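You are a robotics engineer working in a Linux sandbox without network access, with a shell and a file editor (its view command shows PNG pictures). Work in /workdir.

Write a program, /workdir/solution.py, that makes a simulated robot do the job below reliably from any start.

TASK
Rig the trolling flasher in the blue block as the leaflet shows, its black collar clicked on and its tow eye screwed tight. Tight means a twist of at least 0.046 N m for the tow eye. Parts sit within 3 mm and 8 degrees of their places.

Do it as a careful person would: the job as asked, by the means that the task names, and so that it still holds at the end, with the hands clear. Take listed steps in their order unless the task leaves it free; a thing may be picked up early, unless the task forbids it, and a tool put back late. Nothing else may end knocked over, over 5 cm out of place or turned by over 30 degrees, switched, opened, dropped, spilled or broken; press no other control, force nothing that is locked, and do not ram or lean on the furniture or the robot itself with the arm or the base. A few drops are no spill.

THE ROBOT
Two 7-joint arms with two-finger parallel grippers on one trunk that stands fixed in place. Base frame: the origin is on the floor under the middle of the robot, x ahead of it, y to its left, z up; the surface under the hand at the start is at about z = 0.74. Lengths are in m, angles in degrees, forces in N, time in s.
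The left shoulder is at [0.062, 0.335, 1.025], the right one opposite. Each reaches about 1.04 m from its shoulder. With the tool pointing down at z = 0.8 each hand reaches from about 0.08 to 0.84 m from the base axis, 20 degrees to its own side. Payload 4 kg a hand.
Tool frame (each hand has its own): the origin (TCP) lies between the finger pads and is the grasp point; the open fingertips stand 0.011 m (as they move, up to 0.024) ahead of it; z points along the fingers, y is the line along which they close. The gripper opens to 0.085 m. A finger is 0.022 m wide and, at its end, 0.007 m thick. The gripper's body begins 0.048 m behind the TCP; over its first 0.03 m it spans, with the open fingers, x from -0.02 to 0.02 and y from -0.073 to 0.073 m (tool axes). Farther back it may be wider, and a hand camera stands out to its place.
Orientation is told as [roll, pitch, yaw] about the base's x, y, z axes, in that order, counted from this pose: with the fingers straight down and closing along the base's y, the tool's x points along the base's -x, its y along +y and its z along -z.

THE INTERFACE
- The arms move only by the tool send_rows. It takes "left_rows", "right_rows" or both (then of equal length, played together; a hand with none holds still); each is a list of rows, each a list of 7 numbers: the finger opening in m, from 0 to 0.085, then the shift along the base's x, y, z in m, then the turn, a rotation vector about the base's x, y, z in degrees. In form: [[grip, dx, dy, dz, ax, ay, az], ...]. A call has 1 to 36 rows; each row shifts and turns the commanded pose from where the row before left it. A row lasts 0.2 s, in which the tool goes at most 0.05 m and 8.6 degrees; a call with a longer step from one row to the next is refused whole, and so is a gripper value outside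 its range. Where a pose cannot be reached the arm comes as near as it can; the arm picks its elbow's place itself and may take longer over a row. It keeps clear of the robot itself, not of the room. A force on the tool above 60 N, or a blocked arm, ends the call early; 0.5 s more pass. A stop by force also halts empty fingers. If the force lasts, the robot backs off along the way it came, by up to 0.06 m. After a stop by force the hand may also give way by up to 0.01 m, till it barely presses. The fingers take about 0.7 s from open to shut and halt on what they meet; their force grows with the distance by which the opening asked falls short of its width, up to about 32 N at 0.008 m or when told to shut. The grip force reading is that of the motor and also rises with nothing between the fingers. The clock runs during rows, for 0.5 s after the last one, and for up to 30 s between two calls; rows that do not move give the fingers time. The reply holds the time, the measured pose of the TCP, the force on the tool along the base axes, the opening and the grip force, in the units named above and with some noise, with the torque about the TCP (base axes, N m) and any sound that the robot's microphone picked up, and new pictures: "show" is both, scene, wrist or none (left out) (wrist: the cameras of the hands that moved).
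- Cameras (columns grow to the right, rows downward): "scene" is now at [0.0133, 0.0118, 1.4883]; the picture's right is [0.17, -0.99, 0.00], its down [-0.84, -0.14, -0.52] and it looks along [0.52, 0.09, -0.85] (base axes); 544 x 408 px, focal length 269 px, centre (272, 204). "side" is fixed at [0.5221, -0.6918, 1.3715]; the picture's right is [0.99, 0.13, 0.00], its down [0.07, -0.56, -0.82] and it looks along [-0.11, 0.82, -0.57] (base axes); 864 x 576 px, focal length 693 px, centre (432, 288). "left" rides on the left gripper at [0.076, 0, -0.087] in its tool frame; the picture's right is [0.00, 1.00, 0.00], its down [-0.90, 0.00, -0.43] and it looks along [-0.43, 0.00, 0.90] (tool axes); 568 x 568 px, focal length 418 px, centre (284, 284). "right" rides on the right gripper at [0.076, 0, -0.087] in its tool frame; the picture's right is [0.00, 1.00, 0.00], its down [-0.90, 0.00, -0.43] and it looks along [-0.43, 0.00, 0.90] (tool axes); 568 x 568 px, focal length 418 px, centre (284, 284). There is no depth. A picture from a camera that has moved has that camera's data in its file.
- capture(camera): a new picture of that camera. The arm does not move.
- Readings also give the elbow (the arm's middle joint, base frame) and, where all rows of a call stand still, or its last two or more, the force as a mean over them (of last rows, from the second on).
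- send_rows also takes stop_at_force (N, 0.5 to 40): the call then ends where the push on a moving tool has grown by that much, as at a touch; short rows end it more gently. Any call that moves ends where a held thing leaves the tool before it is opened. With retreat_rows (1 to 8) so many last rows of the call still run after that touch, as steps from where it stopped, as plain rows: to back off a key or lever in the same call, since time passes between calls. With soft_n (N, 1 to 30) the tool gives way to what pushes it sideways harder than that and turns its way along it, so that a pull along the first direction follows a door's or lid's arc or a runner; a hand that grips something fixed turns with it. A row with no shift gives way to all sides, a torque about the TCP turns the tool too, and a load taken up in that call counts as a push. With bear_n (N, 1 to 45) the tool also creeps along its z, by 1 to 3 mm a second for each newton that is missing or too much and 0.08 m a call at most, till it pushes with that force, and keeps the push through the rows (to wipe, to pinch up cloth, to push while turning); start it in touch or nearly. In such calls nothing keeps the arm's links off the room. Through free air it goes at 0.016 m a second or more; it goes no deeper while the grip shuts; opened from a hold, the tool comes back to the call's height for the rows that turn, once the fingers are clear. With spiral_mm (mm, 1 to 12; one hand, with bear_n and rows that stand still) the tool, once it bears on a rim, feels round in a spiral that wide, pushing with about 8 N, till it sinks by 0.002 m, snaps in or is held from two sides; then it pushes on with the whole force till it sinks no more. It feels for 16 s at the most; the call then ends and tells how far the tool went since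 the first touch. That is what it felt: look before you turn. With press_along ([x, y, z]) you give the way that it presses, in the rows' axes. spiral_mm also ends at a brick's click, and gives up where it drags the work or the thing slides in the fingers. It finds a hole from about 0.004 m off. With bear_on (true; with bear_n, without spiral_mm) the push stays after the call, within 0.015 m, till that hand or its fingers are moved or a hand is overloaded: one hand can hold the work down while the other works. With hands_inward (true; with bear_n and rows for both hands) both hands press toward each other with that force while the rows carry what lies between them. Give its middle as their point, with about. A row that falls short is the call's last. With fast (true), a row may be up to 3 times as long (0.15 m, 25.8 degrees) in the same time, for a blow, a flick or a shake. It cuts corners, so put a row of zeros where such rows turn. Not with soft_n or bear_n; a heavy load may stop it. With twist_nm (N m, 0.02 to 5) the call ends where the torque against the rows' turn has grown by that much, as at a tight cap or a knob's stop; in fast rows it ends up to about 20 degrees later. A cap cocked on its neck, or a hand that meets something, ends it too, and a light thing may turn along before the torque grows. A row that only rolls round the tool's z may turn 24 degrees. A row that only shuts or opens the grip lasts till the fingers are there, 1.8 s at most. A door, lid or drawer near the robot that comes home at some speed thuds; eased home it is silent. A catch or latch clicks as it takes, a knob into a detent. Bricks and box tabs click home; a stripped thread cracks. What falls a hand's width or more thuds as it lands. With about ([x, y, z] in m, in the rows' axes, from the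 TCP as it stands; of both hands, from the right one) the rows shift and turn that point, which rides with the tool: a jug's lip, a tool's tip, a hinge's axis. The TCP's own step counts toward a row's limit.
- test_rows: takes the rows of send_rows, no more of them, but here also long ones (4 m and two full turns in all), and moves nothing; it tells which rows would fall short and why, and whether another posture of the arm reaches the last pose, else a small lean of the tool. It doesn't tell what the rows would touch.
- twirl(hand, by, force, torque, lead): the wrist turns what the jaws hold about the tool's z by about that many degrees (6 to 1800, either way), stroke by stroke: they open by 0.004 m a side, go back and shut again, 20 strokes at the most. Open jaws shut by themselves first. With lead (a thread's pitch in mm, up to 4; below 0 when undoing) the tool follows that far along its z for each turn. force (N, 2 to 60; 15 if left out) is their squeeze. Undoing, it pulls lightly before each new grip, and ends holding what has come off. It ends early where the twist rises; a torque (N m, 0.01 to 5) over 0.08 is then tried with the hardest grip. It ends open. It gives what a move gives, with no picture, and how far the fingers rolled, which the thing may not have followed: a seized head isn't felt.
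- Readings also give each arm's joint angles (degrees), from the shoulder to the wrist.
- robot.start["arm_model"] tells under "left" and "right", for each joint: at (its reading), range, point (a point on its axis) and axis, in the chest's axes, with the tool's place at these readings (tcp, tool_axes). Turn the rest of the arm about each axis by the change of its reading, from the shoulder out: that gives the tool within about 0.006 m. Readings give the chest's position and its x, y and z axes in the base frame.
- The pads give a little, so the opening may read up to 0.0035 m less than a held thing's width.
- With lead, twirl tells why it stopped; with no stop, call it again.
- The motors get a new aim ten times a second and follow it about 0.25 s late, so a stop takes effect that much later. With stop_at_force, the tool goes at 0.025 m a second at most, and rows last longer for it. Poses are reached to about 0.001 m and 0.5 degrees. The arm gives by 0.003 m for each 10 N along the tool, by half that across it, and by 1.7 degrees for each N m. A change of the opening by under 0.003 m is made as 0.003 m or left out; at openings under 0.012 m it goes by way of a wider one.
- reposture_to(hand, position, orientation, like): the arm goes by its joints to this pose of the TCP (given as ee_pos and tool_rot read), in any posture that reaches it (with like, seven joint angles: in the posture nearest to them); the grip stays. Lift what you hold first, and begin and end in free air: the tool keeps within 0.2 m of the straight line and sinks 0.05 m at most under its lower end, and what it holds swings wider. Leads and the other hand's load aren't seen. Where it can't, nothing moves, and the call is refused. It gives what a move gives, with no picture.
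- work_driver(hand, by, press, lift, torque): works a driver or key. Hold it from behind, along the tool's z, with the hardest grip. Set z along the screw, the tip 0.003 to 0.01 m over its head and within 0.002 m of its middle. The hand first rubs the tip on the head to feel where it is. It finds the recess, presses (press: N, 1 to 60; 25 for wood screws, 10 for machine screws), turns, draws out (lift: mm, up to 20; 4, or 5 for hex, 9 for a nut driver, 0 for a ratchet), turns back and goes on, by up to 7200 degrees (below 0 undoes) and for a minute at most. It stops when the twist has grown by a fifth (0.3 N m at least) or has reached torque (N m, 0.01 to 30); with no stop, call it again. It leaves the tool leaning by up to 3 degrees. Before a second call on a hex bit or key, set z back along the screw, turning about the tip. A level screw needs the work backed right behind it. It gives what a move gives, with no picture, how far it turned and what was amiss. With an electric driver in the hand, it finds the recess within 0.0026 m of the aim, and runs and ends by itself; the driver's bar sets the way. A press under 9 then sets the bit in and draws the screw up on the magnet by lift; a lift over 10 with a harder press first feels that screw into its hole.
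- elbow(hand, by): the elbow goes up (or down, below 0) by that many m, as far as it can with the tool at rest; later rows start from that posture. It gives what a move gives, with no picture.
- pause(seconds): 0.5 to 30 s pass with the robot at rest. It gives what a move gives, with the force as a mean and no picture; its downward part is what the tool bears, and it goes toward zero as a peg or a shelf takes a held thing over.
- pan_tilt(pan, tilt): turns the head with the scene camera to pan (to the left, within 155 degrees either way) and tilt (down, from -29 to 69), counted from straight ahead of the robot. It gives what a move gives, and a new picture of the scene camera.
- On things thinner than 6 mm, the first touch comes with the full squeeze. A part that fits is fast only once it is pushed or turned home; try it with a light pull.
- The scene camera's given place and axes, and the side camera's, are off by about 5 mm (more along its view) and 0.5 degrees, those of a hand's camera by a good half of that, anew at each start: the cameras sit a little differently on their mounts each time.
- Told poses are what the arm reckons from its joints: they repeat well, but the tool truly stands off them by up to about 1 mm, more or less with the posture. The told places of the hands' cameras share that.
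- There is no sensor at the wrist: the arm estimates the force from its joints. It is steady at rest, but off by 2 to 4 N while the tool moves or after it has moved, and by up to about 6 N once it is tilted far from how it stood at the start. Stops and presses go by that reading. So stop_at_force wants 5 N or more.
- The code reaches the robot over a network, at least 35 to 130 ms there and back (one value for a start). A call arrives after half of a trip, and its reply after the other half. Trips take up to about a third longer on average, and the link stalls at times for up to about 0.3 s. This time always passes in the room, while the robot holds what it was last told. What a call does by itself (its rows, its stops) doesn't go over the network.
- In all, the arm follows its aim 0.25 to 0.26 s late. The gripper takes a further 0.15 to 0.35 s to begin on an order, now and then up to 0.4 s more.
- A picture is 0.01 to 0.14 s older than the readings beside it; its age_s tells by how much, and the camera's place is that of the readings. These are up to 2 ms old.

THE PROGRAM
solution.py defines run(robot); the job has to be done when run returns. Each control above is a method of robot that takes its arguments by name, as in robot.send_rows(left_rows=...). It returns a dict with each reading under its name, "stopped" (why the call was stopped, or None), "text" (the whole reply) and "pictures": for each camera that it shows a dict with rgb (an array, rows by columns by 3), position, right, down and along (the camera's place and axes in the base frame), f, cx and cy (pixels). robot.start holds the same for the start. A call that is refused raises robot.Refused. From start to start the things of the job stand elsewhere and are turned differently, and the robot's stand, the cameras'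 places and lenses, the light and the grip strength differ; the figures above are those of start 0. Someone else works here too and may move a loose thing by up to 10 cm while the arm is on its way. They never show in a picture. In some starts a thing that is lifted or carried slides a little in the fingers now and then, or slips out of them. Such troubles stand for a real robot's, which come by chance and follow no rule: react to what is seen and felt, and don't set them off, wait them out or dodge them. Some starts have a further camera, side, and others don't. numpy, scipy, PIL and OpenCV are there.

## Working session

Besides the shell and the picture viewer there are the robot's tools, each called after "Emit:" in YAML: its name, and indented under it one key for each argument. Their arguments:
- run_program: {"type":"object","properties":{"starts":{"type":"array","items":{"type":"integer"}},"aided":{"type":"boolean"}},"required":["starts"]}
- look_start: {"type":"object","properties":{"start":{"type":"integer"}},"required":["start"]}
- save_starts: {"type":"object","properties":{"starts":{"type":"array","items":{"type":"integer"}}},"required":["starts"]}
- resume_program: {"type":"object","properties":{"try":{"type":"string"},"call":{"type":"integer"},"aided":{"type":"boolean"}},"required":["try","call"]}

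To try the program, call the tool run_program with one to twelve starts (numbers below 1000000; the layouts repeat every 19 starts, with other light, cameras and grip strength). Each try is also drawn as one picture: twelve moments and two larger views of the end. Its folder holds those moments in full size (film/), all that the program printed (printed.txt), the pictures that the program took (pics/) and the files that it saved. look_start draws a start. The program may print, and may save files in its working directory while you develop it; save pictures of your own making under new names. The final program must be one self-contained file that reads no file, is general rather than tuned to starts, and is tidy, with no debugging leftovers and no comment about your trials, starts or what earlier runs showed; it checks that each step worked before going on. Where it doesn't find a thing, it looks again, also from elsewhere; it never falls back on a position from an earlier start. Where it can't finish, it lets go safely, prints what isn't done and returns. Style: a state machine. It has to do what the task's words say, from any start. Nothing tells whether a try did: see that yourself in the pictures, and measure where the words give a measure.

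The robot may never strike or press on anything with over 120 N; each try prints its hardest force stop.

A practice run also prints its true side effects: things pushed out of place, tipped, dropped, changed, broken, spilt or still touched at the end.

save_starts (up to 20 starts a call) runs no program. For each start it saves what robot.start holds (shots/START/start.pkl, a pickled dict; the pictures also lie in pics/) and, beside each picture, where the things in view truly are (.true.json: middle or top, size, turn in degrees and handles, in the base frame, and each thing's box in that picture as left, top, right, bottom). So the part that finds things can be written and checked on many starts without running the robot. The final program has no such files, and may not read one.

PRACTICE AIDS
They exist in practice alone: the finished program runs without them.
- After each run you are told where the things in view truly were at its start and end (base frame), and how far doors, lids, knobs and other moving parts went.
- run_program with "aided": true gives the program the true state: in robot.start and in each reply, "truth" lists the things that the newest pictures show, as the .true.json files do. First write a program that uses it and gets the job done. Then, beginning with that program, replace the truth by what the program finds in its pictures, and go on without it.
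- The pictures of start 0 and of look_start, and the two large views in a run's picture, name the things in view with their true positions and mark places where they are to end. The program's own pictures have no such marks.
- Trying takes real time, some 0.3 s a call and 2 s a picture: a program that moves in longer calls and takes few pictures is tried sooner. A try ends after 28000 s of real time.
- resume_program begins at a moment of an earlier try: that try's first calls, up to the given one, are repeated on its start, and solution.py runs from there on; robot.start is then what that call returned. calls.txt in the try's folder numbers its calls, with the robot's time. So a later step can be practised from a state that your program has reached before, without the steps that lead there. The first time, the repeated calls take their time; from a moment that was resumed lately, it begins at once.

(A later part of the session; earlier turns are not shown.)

```bash
cd /workdir && cat src/g_job.py
```

```text
# ---------------------------------------------------------------- the job

ORDER = ["shaft", "keel weight", "green bead", "star bush", "disc star", "collar", "red bead", "leaf carrier",
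         "core tube", "leaf", "leaf", "leaf", "leaf", "leaf hood", "red bead", "nose cone", "green bead", "tow eye"]
TAB_DEPTH = 18.5 * MM
LEAF_SEAT = np.array([22, 0, 3]) * MM
CRAMPED = 0.1  # from the shaft, where the hand has no room once the star is on
EDGY = 0.065  # from the board's near edge, where a part that falls may go off the table
TRIES = 7  # for each step
TIGHT = 0.07  # N m; 0.046 are asked for
PITCH = 0.7  # mm
PLUMB = 1.9 * MM  # the lean at the hood that leaves the tow eye within 3 mm of its place
PLAIN = 0.22  # how plainly a picture has to show a part on the rig
SLOTTED = 0.5  # the share of a leaf's outline that has to show in its slot


class Rigger(Mover):
    """The job as a state machine: each state does one thing, checks it, and returns the next state."""

    def __init__(self, robot):
        super().__init__(robot)
        self.part = self.grasp = self.arm = None
        self.block = self.shaft = self.side = None
        self.sweeps = self.troubles = self.handlings = self.lean = self.past_plumb = 0
        self.clicked = self.felt = self.square = self.plumb = False
        self.misleading, self.useless, self.handled, self.trails = [], [], [], {}

    @property
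    def setbacks(self):
        """What breaks off a step: a failed check, a refused call, or a picture with nothing to measure."""
        return Trouble, self.robot.Refused, ValueError, cv2.error

    def run(self):
        state = self.get_bearings
        while state:
            try:
                state = state()
            except self.setbacks as trouble:
                print("Step %d: %s." % (len(self.rig) + 1, trouble))
                self.troubles += 1
                state = self.recover if self.troubles < TRIES else self.finish
            checkpoint(self, state)

    @property
    def rig(self):
        return self.bench.rig if self.bench else []

    def rigged(self, shape):
        return [thing for thing in self.rig if thing.shape is shape]

    # ------------------------------------------------------------ looking round

    def get_bearings(self):
        """Finds how the cameras sit on the hands, and the board."""
        pictures = self.robot.start["pictures"]
        for arm in self.arms:
            arm.mount = find_mount(pictures[arm.name])
        return self.place_board(pictures["scene"])

    def look_for_board(self):
        """Looks for the board once more, with the arms out of the way and the head turned elsewhere."""
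        for arm in self.arms:
            self.park(arm)
        return self.place_board(self.robot.pan_tilt(pan=8 * (-1) ** self.troubles, tilt=56)["pictures"]["scene"])

    def place_board(self, picture):
        """Till the board is surveyed, all that is low over it counts as taken."""
        self.bench = Bench(find_board(fixed_view(picture)))
        self.bench.fixtures = [Body(BOARD, self.bench.board.shifted(UP * 0.18))]
        return self.survey

    def survey(self):
        """Finds all the parts that are not yet on the rig; if one is missing, with a second set of pictures."""
        if self.arm and self.arm.load:
            return self.place()
        views = []
        for _ in range(2):
            views += self.sweep(self.sweeps)
            self.sweeps += 1
            if views and self.find_things(views):
                break
        return self.next_part

    def find_things(self, views):
        """Puts what the pictures show on the bench, and tells whether that is all and beyond doubt."""
        first, bench = self.block is None, self.bench
        board = best_move(BOARD, bench.board, views, shifts(*LEVEL * 0.03))
        board, share = fit(BOARD, board, views, [0.01, 0.01, 0.0001], [0.01, 0.01, 2])
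        if first:
            bench = Bench(board)
        elif len(views) > 4 and share > 0.5 and norm(board(BOARD.corners) - bench.board(BOARD.corners)).max() > 3 * MM:
            log(self.arm, "board moved %s" % np.round((board.p - bench.board.p) / MM, 1))
            bench.follow(board)
        search = Search(bench, views, bench.board([0.06, 0, 0]), np.array([0.3, 0.56]), 2 * MM, self.misleading)
        search.explain(*bench.rig, *[Body(STAR_ROUND, star.pose) for star in self.rigged(STAR)])
        search.explain(*[body for body in bench.fixtures if body.shape in (LEAFLET, STANDS[LEAFLET])])
        bench.loose = [thing for thing in bench.loose if self.still_there(search, thing)]
        search.explain(*bench.loose)
        needed, complete = ORDER[len(bench.rig):] + ["leaflet", "block"] * first, True
        for kind in KINDS.values():
            for _ in range(needed.count(kind.name) - sum(thing.kind is kind for thing in bench.loose)):
                thing, quality = search.find_anywhere(kind) if first else self.find_lost(search, kind)
                note("survey", thing, None, quality, views if kind.shape is EYE or not first else [])
                complete &= quality > kind.sure
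                if quality > (1 if first else 0.6) * kind.sure:
                    (bench.loose if kind.name in ORDER else bench.fixtures).append(thing)
                    search.explain(thing)
                    if first and kind.shape in STANDS and thing.stands:
                        bench.fixtures.append(Body(STANDS[kind.shape], thing.pose))
                        search.explain(bench.fixtures[-1])
            if kind.shape is LEAFLET:
                search.explain_room()
        blocks = [body for body in bench.fixtures if body.shape is BLOCK]
        if blocks and (complete or self.sweeps > 1):
            self.bench, self.block = bench, blocks[0]
        return complete

    @staticmethod
    def still_there(search, thing):
        quality, pose = search.rate(thing.kind, thing.pose)
        note("kept", thing, None, quality, [])
        thing.measured = False
        return quality > thing.kind.sure and norm(pose(thing.shape.middle) - thing.middle) < 0.006

    def stands(self, shape):
        return [body for body in self.bench.fixtures if body.shape is STANDS[shape]]

    def free_stands(self, shape):
        loads = [arm.load for arm in self.arms]
        taken = [thing.pose.p for thing in self.bench.loose if thing.perched and thing not in loads]
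        return [stand for stand in self.stands(shape) if all(norm(place - stand.pose.p) > 0.015 for place in taken)]

    def miss(self, thing, last):
        """Takes a thing off the bench. Unless it rolls, it will be near the way from there to where it was missed."""
        self.bench.forget(thing)
        trail = np.linspace(thing.middle, last(thing.shape.middle), 6)
        self.trails[thing.kind] = np.r_[trail, self.trails.get(thing.kind, trail[:0])]

    def find_lost(self, search, kind):
        """A part that is not where it was, and how well it fits the pictures. A leaf may be back in the rack."""
        search.trail = self.trails.get(kind) if kind.perch else None
        options = [search.find_anywhere(kind, fallen=True)]
        for stand in self.free_stands(LEAF) if kind.shape is LEAF else ():
            quality, pose = search.rate(kind, stand.pose)
            options.append((Thing(kind, pose), quality))
        return max(options, key=lambda option: option[1])

    def find_again(self, thing, views):
        """A closer measure of a thing that should be in these pictures; None if it is not."""
        kind, prior = thing.kind, thing.pose
        if thing.perched:
            axes = prior.R if kind.shape is SHAFT else swing(prior.axis, UP) @ prior.R
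            on_stand = kind.shape.resting(axes, thing.middle, BOARD_Z + kind.perch)
            rough = best_move(kind.shape, on_stand, views, shifts(*LEVEL * 0.006))
            pose, quality = fit(kind.shape, rough, views, [0.003, 0.003, 0.0002], [1, 1, 4], pivot=UP * kind.hold)
        elif kind.shape is SHAFT:
            pose, quality = fit_fallen_shaft(prior, views)
        else:
            search = Search(self.bench, views, thing.middle, kind.shape.radius + 0.02, MM)
            search.explain(*[body for body in self.bench.bodies(thing)
                             if body.cloud[:, 2].max() > thing.middle[2] + 0.015 or not kind.perch])
            found, quality = search.find(kind, thing.fallen, [prior])
            pose = found.pose
            if kind.shape is LEAF:
                pose = read_leaf(pose, views)
        note("located", Thing(kind, pose), prior, quality, views)
        return pose if quality > 0.47 else None

    # ------------------------------------------------------------ choosing and taking

    def next_part(self):
        """Picks the part that is due. Before the star makes the rig wide, what lies close round it is cleared away."""
        if len(self.rig) == len(ORDER):
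            return self.check_rig
        loose = sorted(self.bench.loose, key=lambda thing: self.from_block(thing.middle) * (-1 if thing.perched else 1))
        due = [thing for thing in loose if self.is_due(thing)]
        if not due:
            raise Trouble("the %s is not to be seen" % ORDER[len(self.rig)])
        if due[0].shape is STAR and self.troubles < 3:
            due = [thing for thing in loose if self.from_block(thing.middle) < CRAMPED and not thing.kind.perch] or due
        self.part = due[self.troubles // 3 % len(due)]
        return self.approach

    def is_due(self, thing):
        return thing.kind.name == ORDER[len(self.rig)]

    def from_block(self, point):
        return norm((point - self.block.pose.p)[:2])

    def strain(self, arm, pose):
        """How awkward a pose is for an arm."""
        wrist = arm.chain.wrist(pose)
        az, tilt = hand_angles(pose.R)
        askew = abs(wrap(az - azimuth(wrist)))
        straight = max(0, 30 - askew) / 10 * (tilt > 40)
        crossed = max(0, -(wrist + arm.chain.shoulder)[1] * np.sign(arm.chain.shoulder[1]) - 0.03) / 0.05
        return (max(0, askew - 70) / (20 if tilt > 25 else 50) + straight + crossed + max(0, norm(wrist) - 0.63) / 0.02
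                + max(0, 0.36 - norm(wrist)) / 0.02 + max(0, 0.2 - (wrist + arm.chain.shoulder)[0]) / 0.03)

    def effort(self, arm, pose):
        """The strain of a pose, and the bother of turning the hand to it or of changing hands."""
        return self.strain(arm, pose) + (angle_between(pose.R, arm.aim.R) / 90 if arm is self.arm else 3)

    def grasps(self, part):
        """The arms and grasps that can take a part, the best first; once it is measured, rather those at hand.

        A fallen leaf that cannot be brought to the rack may still be taken, to be laid down elsewhere.
        """
        bench = self.bench
        cloud, options = np.concatenate([bench.cloud(self.part), bench.rim_near(part)]), []
        for grasp in grasps_of(part, bench.floor(part.middle), part is self.part and bench.props(part)):
            pose = grasp.pose @ grasp.tool
            if bench.headroom(pose, hand_boxes(grasp.opening)) < (0.8 if part.flat else -0.5) * MM:
                continue
            for grasp.opening, bother in ((grasp.opening, 0), (grasp.width + 0.006, 12)):
                boxes = hand_boxes(grasp.opening)
                gap = min(bench.room(pose.shifted(grasp.way_off * z), boxes, cloud)
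                          for z in (0, 0.012, 0.025, 0.045, 0.07))
                if gap > 1.0 * MM:
                    cost = grasp.cost + bother + max(0, 0.012 - gap) / 0.002 + max(0, 0.004 - gap) / 0.0005
                    options += [(cost + self.effort(arm, pose) - 3 * self.at_hand(arm, pose), arm, grasp)
                                for arm in self.arms]
                    break
        spare = []
        for _, arm, grasp in sorted(options, key=lambda option: option[0]):
            pose = grasp.pose @ grasp.tool
            if self.leads_on(arm, grasp):
                if self.reaches(arm, pose.shifted(grasp.way_off * 0.08), pose):
                    yield arm, grasp
            elif part.flat:
                spare.append((arm, grasp, pose))
        yield from ((arm, grasp) for arm, grasp, pose in spare
                    if self.reaches(arm, pose.shifted(grasp.way_off * 0.08), pose))

    def at_hand(self, arm, pose):
        return self.part.measured and arm is self.arm and angle_between(pose.R, arm.aim.R) < 20

    def leads_on(self, arm, grasp):
        """Whether the arm can go on with a grasp: to a stand, to the block, or to the shaft from straight above."""
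        if not grasp.final:
            return not self.part.flat or any(self.ways_back(arm, grasp.tool.inverse(), grasp.width))
        if self.part.shape is SHAFT:
            return any(self.reaches(arm, *poses) for poses in self.ways_to_block(arm, grasp.tool.inverse()))
        if self.part.shape not in (EYE, LEAF):
            return True
        return norm(arm.chain.wrist(Pose(self.shaft.pose(UP * (SHAFT.height + 0.04)), hand(0, 0)))) < 0.715

    def approach(self):
        """Goes over the part and measures it closely; if that calls for another grasp, goes there anew."""
        part = self.part
        self.handlings += 1
        if self.handlings % 20 == 0:
            raise Trouble("the %s does not come to lie as it should" % part.kind.name)
        for arm, grasp in itertools.islice(self.grasps(part), 20 if self.attempts() % 3 < 2 else 0):
            if self.at_hand(arm, grasp.pose @ grasp.tool):
                self.grasp = grasp
                return self.take
            if self.inspect(arm, grasp.pose @ grasp.tool, grasp.pose(grasp.spot)):
                return self.approach
        for aside in (0, 0.045, 0.08) * (not part.measured):
            spot = part.middle + UP * 0.015 + aside * heading(azimuth(part.middle - self.block.pose.p))
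            views = [(arm, Pose(spot, hand(az, tilt)))
                     for arm in self.arms for az in range(-180, 180, 30) for tilt in (10, 40)]
            for arm, pose in sorted(views, key=lambda view: self.effort(*view) + lean(-view[1].axis) / 20):
                if self.inspect(arm, pose, part.middle):
                    return self.approach
        if part.measured and not part.perched and self.bench.inset(part.middle) > -0.02 * part.flat:
            return self.slide_part
        raise Trouble("there is no way to take the %s" % part.kind.name)

    def looks_over(self, pose, lowest):
        """Openings, each with two poses over the hand's pose, in which it is clear and its camera sees the part."""
        cloud, narrow = self.bench.cloud(), min(OPEN, 2 * self.part.shape.radius + 0.02)
        pairs = ((OPEN, 0.028, -0.02), (narrow, 0.04, 0), (narrow, -0.04, 0), (narrow, 0, 0))
        for rise, (opening, first, second) in itertools.product(lowest + np.arange(0, 0.1, 0.02), pairs):
            looks = [pose.shifted(UP * (rise + z) + side * pose.R[:, 1]) for z, side in ((0.03, first), (0.01, second))]
            path, boxes = spread([*looks, pose.shifted(UP * (rise + 0.01))]), hand_boxes(opening)
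< truncated lines 280-829 >
...eat."""
        seat = self.leaf_seat(slot, turned)
        goal = seat @ self.arm.held.inverse()
        return [goal.shifted(UP * 0.03 + seat.R @ [0.015, 0.02, 0]), goal.shifted(UP * 0.028), goal]

    def empty_slots(self):
        return set(range(4)) - {leaf.slot for leaf in self.rigged(LEAF)}

    def slot_leaf(self):
        """Stands the held leaf in a slot of the carrier, with its jagged edge inward."""
        arm, part, empty = self.arm, self.part, self.empty_slots()
        for slot in sorted(empty, key=lambda slot: self.strain(arm, self.over_slot(slot)[1])):
            poses = self.over_slot(slot)
            if self.go(arm, poses[0], poses[1:]):
                break
        else:
            raise Trouble("no slot for the leaf is within reach")
        self.place_rotor(self.measure_spinner(self.rigged(CARRIER)[0], [arm.look(), arm.look(poses[1])]))
        if not self.sink_leaf(self.leaf_seat(slot)):
            raise Trouble("the leaf does not go into its slot")
        part.slot = slot
        self.turn_rotor(empty - {slot})
        self.let_go(self.leaf_seat(slot))
        arm.slide(UP * 0.025, step=0.008)
        view = self.glance(arm, part.pose.R @ [0.012, 0.03, 0], part.pose.R @ [0.012, -0.03, 0])
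        share = fit(LEAF, part.pose, [view], 0.001, 3)[1]
        note("rigged", part, None, share, [view])
        return self.count_in() if share > SLOTTED else self.check_slot

    def check_slot(self):
        """Looks from both sides whether a leaf that has left the fingers over the rig stands in the nearest slot."""
        arm, part = self.arm, self.part
        part.slot = min(self.empty_slots(), key=lambda slot: norm(self.leaf_seat(slot).p - part.pose.p))
        part.pose = self.leaf_seat(part.slot)
        looks = [(part.pose @ self.grasp.tool).shifted(part.pose.R @ [0.025, side, 0.035]) for side in (0.04, -0.04)]
        self.travel(arm, looks[0], looks[1:])
        views = [arm.look(), arm.look(looks[1])]
        self.place_rotor(self.measure_spinner(self.rigged(CARRIER)[0], views))
        part.pose = self.leaf_seat(part.slot)
        share = fit(LEAF, part.pose, views, 0.001, 3)[1]
        note("checked", part, None, share, views)
        if share > SLOTTED:
            return self.count_in()
        self.miss(part, part.pose)
        return self.survey

    def sink_leaf(self, seat):
        """Lowers the held leaf into a slot, trying a little to either side if it stands up; tells whether it is in."""
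        arm = self.arm
        for aside in (0, 1.5, -1.5, 3, -3):
            arm.settle(seat @ Pose([0, aside * MM, 0.022]) @ arm.held.inverse(), arm.held.p, rise=6 * MM)
            foot = self.lower(0.025, -seat.axis, step=0.0012, force=6)
            log(arm, "in %.1f" % ((foot - seat.p)[2] / MM))
            if foot[2] < seat.p[2] + 0.008:
                return True
            arm.slide(UP * (seat.p[2] + 0.024 - foot[2]), step=0.004)
        return False

    def turn_rotor(self, empty):
        """Turns the carrier by the held leaf: to bring an empty slot near, at last to square it with the block."""
        arm, carrier, options = self.arm, self.rigged(CARRIER)[0], []
        for angle in np.arange(-90, 91, 15 if empty else 90) - self.askew(carrier):
            strain = min([self.strain(arm, self.over_slot(slot, angle)[1]) for slot in empty], default=0)
            options.append((max(0, strain - 1.5) + abs(angle) / 90, angle))
        start = carrier.pose.inverse() @ arm.aim.shifted(UP * 1.5 * MM)
        for _, angle in sorted(options):
            arc = [carrier.pose @ Pose(R=spin(each)) @ start for each in np.linspace(0, angle, int(abs(angle) / 4) + 2)]
            if self.roomy(arm, arm.chain.follow(arm.joints, arc + spread([arc[-1], arc[-1].shifted(UP * 0.04)]))):
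                if abs(angle) > 2:
                    arm.move(*arc, rest=1)
                    log(arm, "turned %.0f" % angle)
                    self.place_rotor(carrier.pose @ Pose(R=spin(angle)))
                return

    # ------------------------------------------------------------ the tow eye

    def start_eye(self):
        """Sets the tow eye on the shaft's tip."""
        arm, top = self.arm, SHAFT.height
        az = azimuth(self.shaft.pose.p - arm.chain.shoulder)
        over = self.on_shaft(top + 0.015, az)
        looks = [over.shifted(-0.01 * heading(az) + way * heading(az + 90)) for way in (0.04, -0.04)]
        self.travel(arm, looks[0], [looks[1], self.on_shaft(top - 0.012, az)])
        views = [arm.look(), arm.look(looks[1])]
        self.measure_shaft(views)
        self.check_hold(views)
        arm.move(self.on_shaft(top + 0.014, az), step=0.02)
        arm.settle(self.on_shaft(top + 0.004, az), arm.held.p)
        short = self.lower_on_shaft(top - 0.012, step=0.001, force=6)
        if not 0.0015 < short < 0.0135:
            raise Trouble("the tow eye does not sit on the shaft's tip")
        return self.tighten

    def round_tip(self, az):
        """The tool pose that has the pads round the tow eye's body, if the shaft stands plumb."""
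        return Pose(self.shaft.pose.p + UP * (SHAFT.height - 0.007 + fingertip(KINDS["tow eye"].width)), hand(az, 0))

    def pinch_tip(self, pose):
        """Comes down round the shaft's tip and shuts the fingers; tells whether the tow eye is between them."""
        arm = self.arm
        arm.settle(pose.shifted(UP * 0.026))
        arm.slide(UP * (pose.p[2] - arm.pose.p[2]), step=0.004, stop_at_force=8)
        arm.set_grip(0.0, rest=3)
        log(arm, "felt", pose)
        return abs(arm.opening - KINDS["tow eye"].width) < 0.003

    def twirl(self, by):
        """Screws the tow eye on and tells whether it is tight. The hand drifts in this, so it is led back after."""
        arm = self.arm
        try:
            arm.read(self.robot.twirl(hand=arm.name, by=by, force=25, torque=TIGHT, lead=PITCH))
        except self.robot.Refused:
            arm.take_stock()
        arm.aim, arm.grip = arm.pose, arm.opening
        log(arm, "twirl")
        if arm.opening < 0.008:
            raise Trouble("the fingers have lost the tow eye")
        tight, goal = "torque asked for" in (arm.reply["stopped"] or ""), self.round_tip(hand_angles(arm.aim.R)[0])
        arm.move(Pose(arm.aim.p + np.clip(goal.p - arm.aim.p, -2 * MM, 2 * MM), goal.R), step=0.002, rest=1)
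        return tight

    def tighten(self):
        """Screws the tow eye on till the twist has reached its mark twice running."""
        arm = self.arm
        arm.load, arm.lost = None, Pose(self.shaft.pose(UP * (SHAFT.height - 0.007)), self.shaft.pose.R)
        if not any(self.twirl(240) and self.twirl(60) for _ in range(20)):
            raise Trouble("the tow eye does not come tight")
        self.part.pose, arm.lost = arm.lost, None
        arm.set_grip(0.04, rest=3)
        arm.slide(UP * 0.04, step=0.01)
        return self.count_in()

    def feel_for_eye(self):
        """Learns whether a tow eye that has left the fingers sits on the shaft's tip."""
        arm = self.arm
        pose = self.round_tip(azimuth(self.shaft.pose.p - arm.chain.shoulder))
        arm.set_grip(0.04, rest=3)
        self.travel(arm, pose.shifted(UP * 0.035), [pose])
        if self.pinch_tip(pose):
            return self.tighten
        arm.set_grip(0.04, rest=3)
        self.leave(arm)
        return self.survey

    # ------------------------------------------------------------ what has play: the star, the rotor and the shaft

    def check_rig(self):
        """Looks at the finished rig: do star and rotor stand as the leaflet shows them, and is the shaft plumb?"""
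        star, carrier = self.rigged(STAR) + self.rigged(CARRIER)
        ways = [(0, [Pose(self.shaft.pose.p + 0.11 * (UP - heading(az)), hand(az, THREAD_TILT))
                     for az in (first, first + 40)]) for first in range(0, 360, 20)]
        second = self.easiest(ways, OPEN)[1]
        views = [self.arm.look(), self.arm.look(second)]
        hood = best_move(HOOD, self.on_axis(self.rigged(HOOD)[0]), views, shifts(*LEVEL * 0.006))
        hood = fit(HOOD, hood, views, [0.003, 0.003, 0.001], [1, 1, 0.01])[0]
        for view in views:
            view.covered |= HOOD.draw(view, hood)
        star.pose = self.measure_spinner(star, views)
        self.place_rotor(self.measure_spinner(carrier, views))
        self.measure_foot(views)
        self.square = all(abs(self.askew(thing)) < 4.5 for thing in (star, carrier))
        self.lean = (hood.p - self.shaft.pose.p) @ self.block.pose.R[:, 1]
        self.plumb = abs(self.lean) < PLUMB
        log(self.arm, "lean %.1f" % (self.lean / MM))
        self.handlings += 1
        if not self.square and self.handlings < 11:
            return self.turn_square
        return self.set_plumb if not self.plumb and self.handlings < 14 else self.finish

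    def measure_foot(self, views):
        """Measures anew where the block's slot lies, in the direction in which the shaft can lean."""
        block, across = self.block, self.block.pose.R[:, 1]
        for view, thing in itertools.product(views, self.rigged(STAR) + self.rigged(CARRIER)):
            view.covered |= thing.shape.draw(view, thing.pose)
        seen = fit(BLOCK, block.pose, views, [0.002, 0.002, 0.001], [0.01, 0.01, 1])[0]
        self.shaft.pose = self.shaft.pose.shifted(across * ((seen.p - self.shaft.pose.p) @ across))

    def set_plumb(self):
        """Stands the shaft plumb by shutting the fingers on the tow eye, a little past the plumb: it springs back."""
        toward = -np.sign(self.lean)
        self.past_plumb = toward * np.clip(toward * self.past_plumb + 0.6 * MM, 1.4 * MM, 3 * MM)
        poses = [self.round_tip(self.block.pose.yaw + angle).shifted(self.past_plumb * self.block.pose.R[:, 1])
                 for angle in (0, 180, 20, -20, 160, -160)]
        ways = [(k // 2, [pose.shifted(UP * 0.035), pose]) for k, pose in enumerate(poses)]
        found = self.pinch_tip(self.easiest(ways, 0.034)[1])
        self.arm.set_grip(0.034, rest=3)
        self.arm.slide(UP * 0.04, step=0.01)
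        if not found:
            raise Trouble("the tow eye is not between the fingers")
        return self.check_rig

    def easiest(self, ways, opening):
        """Takes a hand to the start of the easiest of some ways, each given with its cost, and gives that way."""
        options = [(cost + max(self.effort(arm, pose) for pose in poses), arm, poses)
                   for cost, poses in ways for arm in self.arms]
        for _, arm, poses in sorted(options, key=lambda option: option[0]):
            if self.reaches(arm, *poses):
                arm.set_grip(opening, rest=3)
                if self.go(arm, poses[0], poses[1:]):
                    self.arm = arm
                    return poses
        raise Trouble("there is no way to the rig")

    def turn_square(self):
        """Lines the rotor up with the star, or else the star, which takes the rotor along, with the block."""
        star, carrier = self.rigged(STAR)[0], self.rigged(CARRIER)[0]
        apart = wrap(carrier.pose.yaw - star.pose.yaw, 90)
        if abs(apart) > 5:
            return self.lead_round(carrier, 1.2 * apart)
        return self.lead_round(star, wrap(self.askew(star) + apart / 2, 90))

    def lead_round(self, part, askew):
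        """Takes an arm of the star or of the carrier loosely between the fingers and leads it round the shaft."""
        self.part, ways = part, []
        first, radius, height, gap = (45, 0.054, 0, 0.014) if part.shape is STAR else (0, 0.031, 0.012, 0.009)
        sides = part.pose.yaw + first + np.arange(0, 360, 90)
        for az, share, tilt in itertools.product(sides, (1, 0.5, 0.3), (THREAD_TILT, 62)):
            spot = part.pose.p + UP * height - radius * heading(az)
            start = pinching(spot, hand(az, tilt), pinch_point(gap, 6 * MM, tilt))
            angle = -share * askew - 2 * np.sign(askew)
            arc = [swung(start, part.pose.p, each) for each in np.linspace(0, angle, int(abs(angle) / 2) + 2)]
            outside = [pose.shifted(0.6 * self.way_out(pose)) for pose in (start, arc[-1])]
            ways.append((4 / share + tilt / 10, [outside[0], *arc, outside[1]]))
        _, start, *arc, _ = self.easiest(ways, gap + 0.012)
        arm = self.arm
        if arm.move(start, step=0.005, stop_at_force=8):
            arm.set_grip(gap, rest=4)
            arm.move(*arc, rest=2)
            log(arm, "swung %.0f" % wrap(arc[-1].yaw - start.yaw))
            arm.set_grip(gap + 0.012, rest=3)
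        arm.slide(0.6 * self.way_out(arm.aim), step=0.012)
        return self.check_rig

    # ------------------------------------------------------------ troubles and the end

    def lay_aside(self):
        return self.put_back if self.part.kind.perch else self.set_down

    def recover(self):
        """Gets clear. A part in the fingers is tried again, at times with a new grip; a lost one is looked for."""
        arm, part = self.arm, self.part
        if not arm:
            return self.survey if self.block else self.look_for_board
        arm.take_stock()
        over_shaft = arm.lost and self.shaft and self.from_block(arm.lost(part.shape.middle)) < 0.03
        if arm.lost:
            self.miss(part, arm.lost)
            part.pose = arm.lost
        if not arm.load:
            arm.lost = None
            arm.set_grip(max(arm.grip, spread_for(arm.width)), rest=3)
        self.leave(arm)
        if arm.load:
            return self.place() if self.troubles % 3 and part.shape is not STAR else self.lay_aside()
        if len(self.rig) == len(ORDER):
            return self.check_rig
        if over_shaft and self.is_due(part) and self.side is not None:
            return {EYE: self.feel_for_eye, LEAF: self.check_slot}.get(part.shape, self.check_shaft)
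        return self.survey

    def finish(self):
        """Puts down what is held, takes the hands away and tells what is left undone."""
        for step in (lambda: self.lay_aside()(), self.set_down, self.let_down):
            with contextlib.suppress(*self.setbacks):
                if self.arm and self.arm.load:
                    self.leave(self.arm)
                    step()
        for arm in self.arms:
            with contextlib.suppress(*self.setbacks):
                self.park(arm)
        left = ORDER[len(self.rig):] + ["clicking the collar on"] * (bool(self.rigged(COLLAR)) and not self.clicked)
        left += ["setting the star and the rotor square"] * (not self.square)
        left += ["standing the shaft plumb"] * (not self.plumb)
        print("Not done: %s." % ", ".join(left) if left else "The flasher is rigged.")

    def let_down(self):
        """Lowers what is held onto whatever is below, and lets go."""
        self.lower(self.arm.pose.p[2] - TABLE_Z, step=0.004)
        self.let_go(self.arm.pose @ self.arm.held)


def run(robot):
    Rigger(robot).run()
```

```bash
cd /workdir && DRIVE=dev/d37.py ./mk.sh && (OMP_NUM_THREADS=1 nohup sh -c 'python3 dev/kinflat.py steep; python3 dev/kinflat.py shaft; python3 dev/kinflat.py base; python3 dev/kinhem.py "range(6)"' > /tmp/offline.txt 2>&1 &) ; cat src/fs_slide.py; sed -n 278,480p src/g_job.py
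```

```text
# ---------------------------------------------------------------- ways to slide a part

OVERHANG = 16 * MM  # of a flat part's middle, when it leans off the board
STRIDE, TWIST = 10 * MM, 10
# To turn a flat part: the opening round it, the degrees by which the hand starts ahead of it, and the play left then.
LOOSE_HOLDS = {LEAF: (0.05, 35, 13), STAR: (0.078, 5, 13)}
SLIDING_TILTS = (0, 12, -12, 25, -25, 38, -38, 50, 62)
SLIDING_SIDES = range(0, 360, 30)


def touching(point, az, tilt, opening):
    """The tool pose that has the lowest edge of the fingertips on a point."""
    return pinching(point, hand(az, tilt), np.array([-np.sign(tilt) * PAD_HALF, 0, fingertip(opening)]))


def collisions(tool, boxes, cloud, shifts, grain=2.5 * MM):
    """For each level shift of a tool whose y is level, whether one of its boxes then holds a point of the cloud."""
    ways = np.array([np.cross(tool.R[:, 1], UP), tool.R[:, 1]])
    beyond = (tool.R.T @ (cloud - tool.p).T)[:, None, None] - boxes.T[..., None]
    x, y, z = (past[::-1 if rate > 0 else 1] / rate for past, rate in zip(beyond, ways.sum(0) @ tool.R + 1e-9))
    enter, leave = np.maximum(x[0], z[0]), np.minimum(x[1], z[1])
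    cells = np.round(ways @ shifts.T / grain).astype(int)
    low, high = cells.min(1, keepdims=True), cells.max(1, keepdims=True) + 1
    marks = np.zeros((high - low + 1).ravel(), int)
    for along, across, sign in ((enter, y[0], 1), (enter, y[1], -1), (leave, y[0], -1), (leave, y[1], 1)):
        corners = np.ceil(np.array([along[enter < leave], across[enter < leave]]) / grain).astype(int)
        np.add.at(marks, tuple(np.clip(corners, low, high) - low), sign)
    return marks.cumsum(0).cumsum(1)[tuple(cells - low)] > 0


class Chart:
    """The holds, turns and places of a part on the board, in steps, and how far it is to each of these states.

    In hold 0 the shut fingertips stand on the part and drag it. In holds 1 and 2 they stand on the board to both sides
    of it and turn it left or right. Tight spots count as longer, and so do those where the hand has little choice.
    """

    def __init__(self, bench, part, cloud, arms):
        self.bench, self.part, self.arms = bench, part, arms
        lines = [np.clip(here + STRIDE * np.arange((-most - here) // STRIDE, (most - here) // STRIDE + 2), -most, most)
                 for here, most in zip(bench.board.local(part.middle), bench.half + OVERHANG)]
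        self.shifts = (bench.board([[x, y, 0] for x in lines[0] for y in lines[1]]) - part.middle) * [1, 1, 0]
        self.angles = np.arange(0.0, 360 if part.flat else 1, TWIST)
        self.angles[1:] += wrap(bench.board.yaw - part.sides()[0], TWIST)
        self.states = np.arange(3 * len(self.angles) * len(self.shifts)).reshape(3, -1, *map(len, lines))
        self.inset, self.gaps = bench.inset(part.middle + self.shifts), self.room_for_part(cloud)
        self.cloud = cloud[cloud[:, 2] > (BOARD_Z + 3 * MM if part.flat else part.cloud[:, 2].max())]
        self.spots = self.drag_spots()
        choice = np.array([self.ways_to_drag() / 10, *self.ways_to_turn()])
        with np.errstate(divide="ignore"):
            self.tolls = (1 + 2 * (self.inset < 0.025) + 8 * MM / np.clip(self.gaps + MM, 0, None) + 3 / choice).ravel()
        self.distances = self.previous = None

    def room_for_part(self, cloud):
        """In each state, the gap round the part. What it lies against just now does not count."""
        part, plan, heights = self.part, Plan(self.part.shape, self.part.pose), self.part.cloud[:, 2]
        low = BOARD_Z + 3 * MM if part.flat else heights.min() - 3 * MM
        beside = cloud[(cloud[:, 2] > low) & (cloud[:, 2] < heights.max() + 0.012) & (plan.outside(cloud) > 1.5 * MM)]
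        place, point = np.nonzero(cdist(self.shifts[:, :2], (beside - part.middle)[:, :2]) < part.shape.radius + 0.025)
        gaps, around = np.full((len(self.angles), len(self.shifts)), 0.025), beside[point] - self.shifts[place]
        for row, angle in zip(gaps, self.angles):
            np.minimum.at(row, place, plan.outside(swung(Pose(), part.middle, angle).local(around)))
        return gaps

    def drag_spots(self):
        """Where the shut fingertips may stand on the part, from its middle."""
        spots = [0.027 * heading(az) for az in self.part.sides() if self.part.flat]
        spots += [0.032 * heading(az + 45) for az in self.part.sides() if self.part.shape is STAR]
        return np.array([np.zeros(3), *spots])

    def hand_fits(self, az, opening, height, tilts, offsets=np.zeros((1, 3))):
        """With how many tilts the hand can touch down at each place, at some offsets from the part's middle."""
        shifts, count = offsets[:, None] + self.shifts, 0
        boxes = hand_boxes(opening) + [[-3.5 * MM], [3.5 * MM]]
        for tilt in tilts:
            tool = touching(at_height(self.part.middle, height), az, tilt, opening)
            reached = np.any([abs(norm(arm.chain.wrist(tool) + self.shifts) - 0.51) < 0.19 for arm in self.arms], 0)
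            count += reached & ~collisions(tool, boxes, self.cloud, shifts.reshape(-1, 3)).reshape(len(offsets), -1)
        return count * (self.bench.inset(self.part.middle + shifts) > 5 * MM)

    def ways_to_turn(self):
        if not self.part.flat:
            return [np.zeros_like(self.gaps)] * 2
        sides, (opening, ahead, play) = self.part.sides(), LOOSE_HOLDS[self.part.shape]
        fits = np.concatenate([self.hand_fits(sides[0] + angle, opening, BOARD_Z, [0]) for angle in self.angles])
        fits = fits * np.roll(fits, 1, 0) * np.roll(fits, -1, 0) * (self.inset > 0.019)
        return [2 * np.mean([np.roll(fits, round((sides[0] - side - lead) / TWIST), 0) for side in sides], 0)
                for lead in (ahead + play / 2, -ahead - play / 2)]

    def ways_to_drag(self):
        offsets = np.concatenate([self.spots @ spin(angle).T for angle in self.angles])
        top = BOARD_Z if self.part.flat else self.part.cloud[:, 2].max()
        fits = sum(self.hand_fits(az, 0.0, top, SLIDING_TILTS, offsets) for az in SLIDING_SIDES)
        return fits.reshape(len(self.angles), len(self.spots), -1).max(1)

    def survey(self, barred=()):
        """Works out the distances, on ways that avoid some states. Close to the edge, they lead only in or out."""
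        start, edges, count = self.states.ravel(), [], len(self.shifts)
        drags = [(0, 0, *step) for step in itertools.product((-1, 0, 1), repeat=2) if any(step)]
        for step in [(1, 0, 0, 0), (-1, 0, 0, 0), (0, 1, 0, 0), (0, -1, 0, 0), *drags]:
            end = np.roll(self.states, step, (0, 1, 2, 3)).ravel()
            lengths = norm(self.shifts[end % count] - self.shifts[start % count])
            inset, inward = self.inset[end % count], self.inset[end % count] - self.inset[start % count]
            open_way = (self.hold(end) == -step[1] % 3) | bool(step[0])
            open_way &= (inset > 0.01) | (inward > 0.5 * lengths) | (inward < -0.9 * lengths)
            open_way &= np.isfinite(self.tolls[end]) & (lengths < 1.5 * STRIDE) & ~np.isin(end, barred)
            costs = (lengths[open_way] / STRIDE + 0.5 * abs(step[1])) * self.tolls[end[open_way]] + 15 * abs(step[0])
            edges.append((costs + 1e-6, start[open_way], end[open_way]))
        costs, *ends = stack(edges)
        here = norm(self.shifts).argmin() + self.gaps.size * np.arange(3)
        self.distances, self.previous, _ = dijkstra(csr_matrix((costs, ends), (len(start),) * 2), indices=here,
                                                    return_predecessors=True, min_only=True)

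    def hold(self, state):
        return state // self.gaps.size

    def nearest(self, wanted):
        """The wanted states that the part can be dragged to, the nearest first."""
        distances = self.distances[:self.gaps.size]
        states = np.flatnonzero(wanted.ravel() & np.isfinite(distances) & (distances > 0))
        return states[np.argsort(distances[states])]

    def route(self, state):
        """The states on the way to one, without the present."""
        states = []
        while self.previous[state] >= 0:
            states, state = [state] + states, self.previous[state]
        return states

    def move(self, state):
        angle, place = divmod(state % self.gaps.size, len(self.shifts))
        return swung(Pose(), self.part.middle, self.angles[angle]).shifted(self.shifts[place])

    def stretches(self, route):
        """The first moves of a route, as many as can be made in one hold and without a look, then ever fewer."""
        count = len(list(itertools.takewhile(lambda state: self.hold(state) == self.hold(route[0]), route)))
        count = min(20, count - 5 * (count == len(route) > 8))
        while count:
            yield [Pose(), *map(self.move, route[:count])]
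            count = int(0.7 * count)

    def drags(self, moves):
        """Ways to drag the part through moves: a cost, the hand's opening and its path."""
        part, cloud = self.part, self.part.cloud
        for spot in part.middle + self.spots:
            aside = norm((cloud - spot)[:, :2])
            top = at_height(spot, cloud[aside < aside.min() + 0.008, 2].max())
            if all(self.bench.inset(move(top)) > 3 * MM for move in moves[1:]):
                for az, tilt in itertools.product(SLIDING_SIDES, SLIDING_TILTS):
                    start = touching(top, az, tilt, 0.0)
                    yield norm(spot - part.middle) / 0.01 + abs(tilt) / 10, 0.0, [move @ start for move in moves]

    def swivels(self, moves):
        """Ways to turn the part through moves. The hand turns farther, as the part has play between the fingers."""
        (opening, ahead, play), sense = LOOSE_HOLDS[self.part.shape], np.sign(moves[1].yaw)
        moves = [*moves, swung(moves[-1], self.part.middle, sense * play)]
        for az in self.part.sides() + sense * ahead:
            start = touching(at_height(self.part.middle, BOARD_Z), az, 0, opening)
            yield 0, opening, [move @ start for move in moves]

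    def ways_off(self):
        """The directions and lengths of short shifts that take the part clear of what it rests on or sticks at."""
        part, plan, top = self.part, Plan(self.part.shape, self.part.pose), self.part.cloud[:, 2].max()
        near = self.cloud[(self.cloud[:, 2] < top + 0.015) & (norm((self.cloud - part.middle)[:, :2]) < 0.13)]
        walls = near[near[:, 2] > top + 0.007]
        for az in range(0, 360, 15):
            for length in np.arange(0.01, 0.05, 0.005):
                shift = length * heading(az)
                if (plan.outside(walls - shift).min(initial=1) < plan.outside(walls).min(initial=0)
                        or self.bench.inset(part.middle + shift) < 0.015):
                    break
                if plan.outside(near - shift).min(initial=1) > 4 * MM:
                    yield az, length
                    break

    def shoves(self):
        """Ways to push the part off with the shut fingertips, which stand on the board behind it."""
        middle, cloud, boxes = self.part.middle, self.part.cloud, hand_boxes(0.0)
        around = cKDTree(self.cloud[self.cloud[:, 2] < BOARD_Z + 0.02, :2])
        for (az, length), aside in itertools.product(self.ways_off(), np.array([0, 10, -10, 20, -20, 28, -28]) * MM):
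            way, across = heading(az), heading(az + 90)
            rear = ((cloud - middle) @ way)[abs((cloud - middle) @ across - aside) < 5 * MM].min(initial=1)
            spot = at_height(middle + aside * across + (rear - 0.018) * way, BOARD_Z)
            track = np.linspace(spot, spot + (length + 0.011) * way, 6)
            if self.bench.inset(spot) > 5 * MM and around.query(track[:, :2])[0].min() > 9 * MM:
                for side, tilt in itertools.product(SLIDING_SIDES, SLIDING_TILTS[:5]):
                    path = [touching(point, side, tilt, 0.0) for point in track[[0, -1]]]
                    if box_gaps(boxes, path[0].local(cloud[::4])) > 2 * MM:
                        yield (length + abs(aside)) / 0.005 + abs(tilt) / 10, 0.0, path
            looks = [pose.shifted(UP * (rise + z) + side * pose.R[:, 1]) for z, side in ((0.03, first), (0.01, second))]
            path, boxes = spread([*looks, pose.shifted(UP * (rise + 0.01))]), hand_boxes(opening)
            if all(self.bench.room(each, boxes, cloud) > 0.005 for each in path):
                yield opening, looks

    def inspect(self, arm, pose, spot):
        """Measures the part from two places over a pose of the hand, and tells whether the arm got there."""
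        part = self.part
        lowest = max(0.02, part.cloud[:, 2].max() - spot[2] + 0.012)
        for arm.grip, looks in itertools.islice(self.looks_over(pose, lowest), 3):
            if self.reaches(arm, *looks, pose):
                if arm.grip < arm.opening - 0.005:
                    arm.move(rest=3)
                if self.go(arm, looks[0], [looks[1], pose]):
                    break
        else:
            return False
        self.arm = arm
        pose = self.find_again(part, [arm.look(), arm.look(looks[1])])
        if not pose:
            self.miss(part, part.pose)
            self.misleading.append(part.middle)
            raise Trouble("the %s is not where it was" % part.kind.name)
        for stand in self.stands(part.shape) if part.perched else ():
            if norm(stand.pose.p - part.pose.p) < 0.015:
                stand.pose = pose
        part.measured, part.pose = norm(pose(part.shape.middle) - part.middle) < 0.012, pose
        return True

    def take(self):
        arm, part, grasp = self.arm, self.part, self.grasp
        part.pose = grasp.pose
        self.handled.append(part.cloud)
        pose, up = part.pose @ grasp.tool, grasp.way_off
        arm.grip = grasp.opening
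        arm.move(pose.shifted(up * (arm.aim.p[2] - pose.p[2])), rest=2)
        arm.settle(pose.shifted(up * (0.026 if part.flat else 0.016)), grasp.pinch, rise=6 * MM)
        arrived = arm.slide(up * ((pose.p - arm.pose.p) @ up), step=0.003, stop_at_force=10)
        if not arrived and arm.pose.p[2] > pose.p[2] + 2.5 * MM:
            raise Trouble("the fingers met something beside the %s" % part.kind.name)
        arm.set_grip(0.0, rest=3)
        log(arm, "shut", pose)
        leeway = 0.003 if grasp.final or part.flat else 0.0075
        if not max(-0.004, -grasp.width / 2) < arm.opening - grasp.width < leeway:
            arm.set_grip(max(arm.opening + 0.006, grasp.opening), rest=3)
            raise Trouble("the %s is not between the fingers" % part.kind.name)
        held = arm.pose.inverse() @ part.pose
        arm.load, arm.held, arm.width = part, held.shifted([0, -held(grasp.spot)[1], 0]), arm.opening
        self.check_hold([arm.look(*self.way_up(up), step=0.012)])
        return self.place()

    def way_up(self, up):
        """The poses that lift the held part. One from near the table's edge is drawn in over the board as it rises."""
        arm, board = self.arm, self.bench.board
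        loosened, risen = arm.aim.shifted(up * 0.01), arm.aim.shifted(UP * 0.028)
        for inward in np.arange(min(0.08, EDGY - self.bench.half[0] - board.local(self.part.middle)[0]), 0.01, -0.02):
            path = [loosened, risen, risen.shifted(board.R @ [inward, 0, 0.017])]
            if self.clear(arm, spread(path[1:]), 0.003) and self.roomy(arm, arm.chain.follow(arm.joints, spread(path))):
                log(arm, "inward %.0f" % (inward / MM))
                return path
        return loosened, arm.aim.shifted(up * 0.045)

    def place(self):
        """The state that puts the held part in its place, or down if it is not yet due or needs another grip."""
        if not (self.grasp.final and self.is_due(self.part)):
            return self.lay_aside()
        return {SHAFT: self.stand_shaft, LEAF: self.slot_leaf, EYE: self.start_eye}.get(self.part.shape, self.thread)

    def check_hold(self, views):
        """Measures how the part sits between the fingers, where it may have slid."""
        arm, shape, spot = self.arm, self.part.shape, self.grasp.spot
        if self.part.kind.perch:
            return
        views, prior = [view.in_hand() for view in views], arm.held
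        arm.held, share = fit(shape, prior, views, [0.001, 0.0003, 0.001], [1, 3, 1], reaches=(5, 3, 2, 2), pivot=spot)
        across = np.cross([0, 1, 0], unit(prior(spot) - arm.mount.p))
        slid = best_move(shape, prior, views, np.array([[*across * 0.005, 0, 0, 0], [0, 0, 0, 0, 0.35, 0]]), spot)
        slid, slid_share = fit(shape, slid, views, [0.002, 0.0003, 0.002], [1, 5, 1], reaches=(5, 3, 2, 2), pivot=spot)
        note("slid", Thing(self.part.kind, slid), prior, slid_share, [])
        if slid_share > share + 0.08:
            arm.held = slid
        note("held", Thing(self.part.kind, arm.held), prior, share, views)

    def check_rim_hold(self, view):
        """Measures how a leaf sits when held by its rim: it can slide along itself and swing about the pads."""
        arm, views = self.arm, [view.in_hand(self.arm.held)]
        rough = best_move(LEAF, Pose(), views, np.array([[0, 0, 0.008, 0, 0, 0], [0, 0, 0, 0.3, 0, 0]]))
        arm.held = arm.held @ fit(LEAF, rough, views, [0.0003, 0.0003, 0.002], [4, 1, 1])[0]
        note("held", Thing(self.part.kind, arm.held), None, 0, [view.in_hand()])

    def let_go(self, pose):
        """Opens the fingers on the part where it now stands."""
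        arm = self.arm
        arm.load, arm.lost, self.part.pose, self.part.measured = None, None, pose, False
        arm.set_grip(spread_for(arm.width), rest=3)

    def free_spots(self, least=0.02):
        """Bare places on the board, with the gap that the part would leave there to the nearest thing."""
        grid = np.mgrid[-1:1.01:0.1, -1:1.01:0.05].reshape(2, -1).T * (self.bench.half - 0.035)
        spots, cloud = self.bench.board(np.c_[grid, np.zeros(len(grid))]), self.bench.cloud(self.part)
        gaps = cKDTree(cloud[:, :2]).query(spots[:, :2])[0] - self.part.shape.radius
        return [(spot, gap) for spot, gap in zip(spots, gaps) if gap > least and self.from_block(spot) > 1.4 * CRAMPED]

    def set_down(self):
        """Puts a part on a bare spot: upright if the hand can turn it so, else on its side. A leaf is laid flat."""
        arm, part = self.arm, self.part
        boxes, cloud = hand_boxes(spread_for(arm.width)), self.bench.cloud(part)
        _, over_origin, stands = landing(part.kind, arm.held, arm.width)
        options = []
        for spot, gap in self.free_spots():
            for az in azimuth(spot - arm.chain.shoulder) + np.array([0, 50, -50, 90, -90]):
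                pose = Pose(at_height(spot, BOARD_Z), spin(az)) @ over_origin
                cost = self.effort(arm, pose) + max(0, 0.06 - gap) / 0.008 + abs(spot[1] - self.bench.board.p[1]) / 0.15
                options.append((cost + max(0, 0.06 - self.bench.inset(spot)) / 0.02, pose))
        for _, pose in sorted(options, key=lambda option: option[0])[:600]:
            if min(self.bench.room(pose.shifted(UP * z), boxes, cloud) for z in (0, 0.03, 0.06)) > 0.012:
                if self.reaches(arm, pose.shifted(UP * 0.08), pose) and self.go(arm, pose.shifted(UP * 0.03), [pose]):
                    break
        else:
            raise Trouble("there is no room to set the %s down" % part.kind.name)
        arm.move(pose.shifted(UP * 0.008), step=0.01)
        self.lower(0.009, step=0.001, force=6)
        log(arm, "set down", pose)
        landed = arm.pose @ arm.held
        axes = swing(landed.axis, UP) @ landed.R if stands else landed.R
        self.let_go(part.shape.resting(axes, landed(part.shape.middle), BOARD_Z))
        part.fallen = True
        if part.shape is LEAF and arm.width < 0.01:
            arm.slide(0.012 * arm.aim.R[:, 1], step=0.003)
        arm.slide(UP * (part.shape.height + 0.02), step=0.012)
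        return self.approach if self.is_due(part) else self.next_part

    def ways_back(self, arm, held, width):
        """The places on the free stands to which the arm can bring a part that it holds so, the easiest first.

        There are none for a fallen leaf that is held by its faces: it was too steep to tell which way round it is.
        """
        shape, boxes, cloud, options = self.part.shape, hand_boxes(spread_for(width)), self.bench.cloud(self.part), []
        stands = [] if self.part.flat and width < 0.01 else self.free_stands(shape)
        for stand, angle in itertools.product(stands, range(0, 360, 30 if shape is STAR else 180)):
            place = stand.pose @ Pose(R=spin(angle))
            goal = place @ held.inverse()
            gap = self.bench.headroom(goal, boxes)
            gap = min([gap] + [self.bench.room(goal.shifted(UP * z), boxes, cloud)
                               for z in (0, 0.025, 0.05) if gap > 0])
            if gap > 3 * MM:
                options.append((self.strain(arm, goal) + max(0, 0.015 - gap) / 0.003, place, goal))
        for _, place, goal in sorted(options, key=lambda option: option[0]):
            if self.reaches(arm, goal.shifted(UP * 0.08), goal):
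                yield place

    def put_back(self):
        """Puts a leaf, the star or the shaft on its stand, from where it can be taken with the right grip."""
        arm, part = self.arm, self.part
        for place in self.ways_back(arm, arm.held, arm.width):
            goal = place @ arm.held.inverse()
            if self.go(arm, goal.shifted(UP * 0.04), [goal]):
                break
        else:
            return self.set_down
        if not self.grasp.final:
            self.check_rim_hold(arm.look())
        if part.shape is not LEAF:
            arm.settle(place.shifted(UP * 0.014) @ arm.held.inverse(), arm.held.p, rise=6 * MM)
            self.lower(0.015, step=0.0012, force=6)
            log(arm, "back")
        elif not self.sink_leaf(place):
            raise Trouble("the leaf does not go into the rack")
        self.let_go(place)
        part.fallen = part.shape is not LEAF
        arm.slide(UP * 0.03 - (0.03 * arm.aim.axis if part.shape is LEAF else 0), step=0.008)
        return self.approach

    def lower(self, distance, down=-UP, step=0.0015, force=7):
        """Lowers the held part till it meets something, and tells where its foot is then."""
        self.arm.slide(down * distance, step=step, stop_at_force=force)
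        return self.arm.pose(self.arm.held.p)

    def count_in(self):
        """Takes the part as done."""
        self.bench.forget(self.part)
        self.rig.append(self.part)
        self.troubles, self.handlings, self.misleading, self.useless, self.handled = 0, 0, [], [], []
        return self.next_part

    # ------------------------------------------------------------ a part that lies flat or is hemmed in

    def lies_square(self, pose):
        """Whether a flat part would lie square to an edge of the board, a leaf with its foot out.

        The corners are left out, and so is the near edge, as the table ends close behind it.
        """
        bench, middle = self.bench, pose(self.part.shape.middle)
        out = bench.outward(middle)
        askew = wrap(out - azimuth(-pose.axis)) if self.part.shape is LEAF else wrap(out - pose.yaw, 90)
        return (abs(askew) < (5 if angle_between(pose.R, self.part.pose.R) > 1 else 15)
                and abs(wrap(out - bench.board.yaw)) < 135 and bench.inset(middle - 0.07 * heading(out)) > 0.05)

    def destination(self, chart, barred):
        """The nearest state in which the part can be taken, or None. A flat part leans off the board then."""
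        part, tried = self.part, list(self.useless)
        chart.survey(barred)
        wanted = chart.inset < MM - OVERHANG if part.flat else chart.inset > 0.035
```

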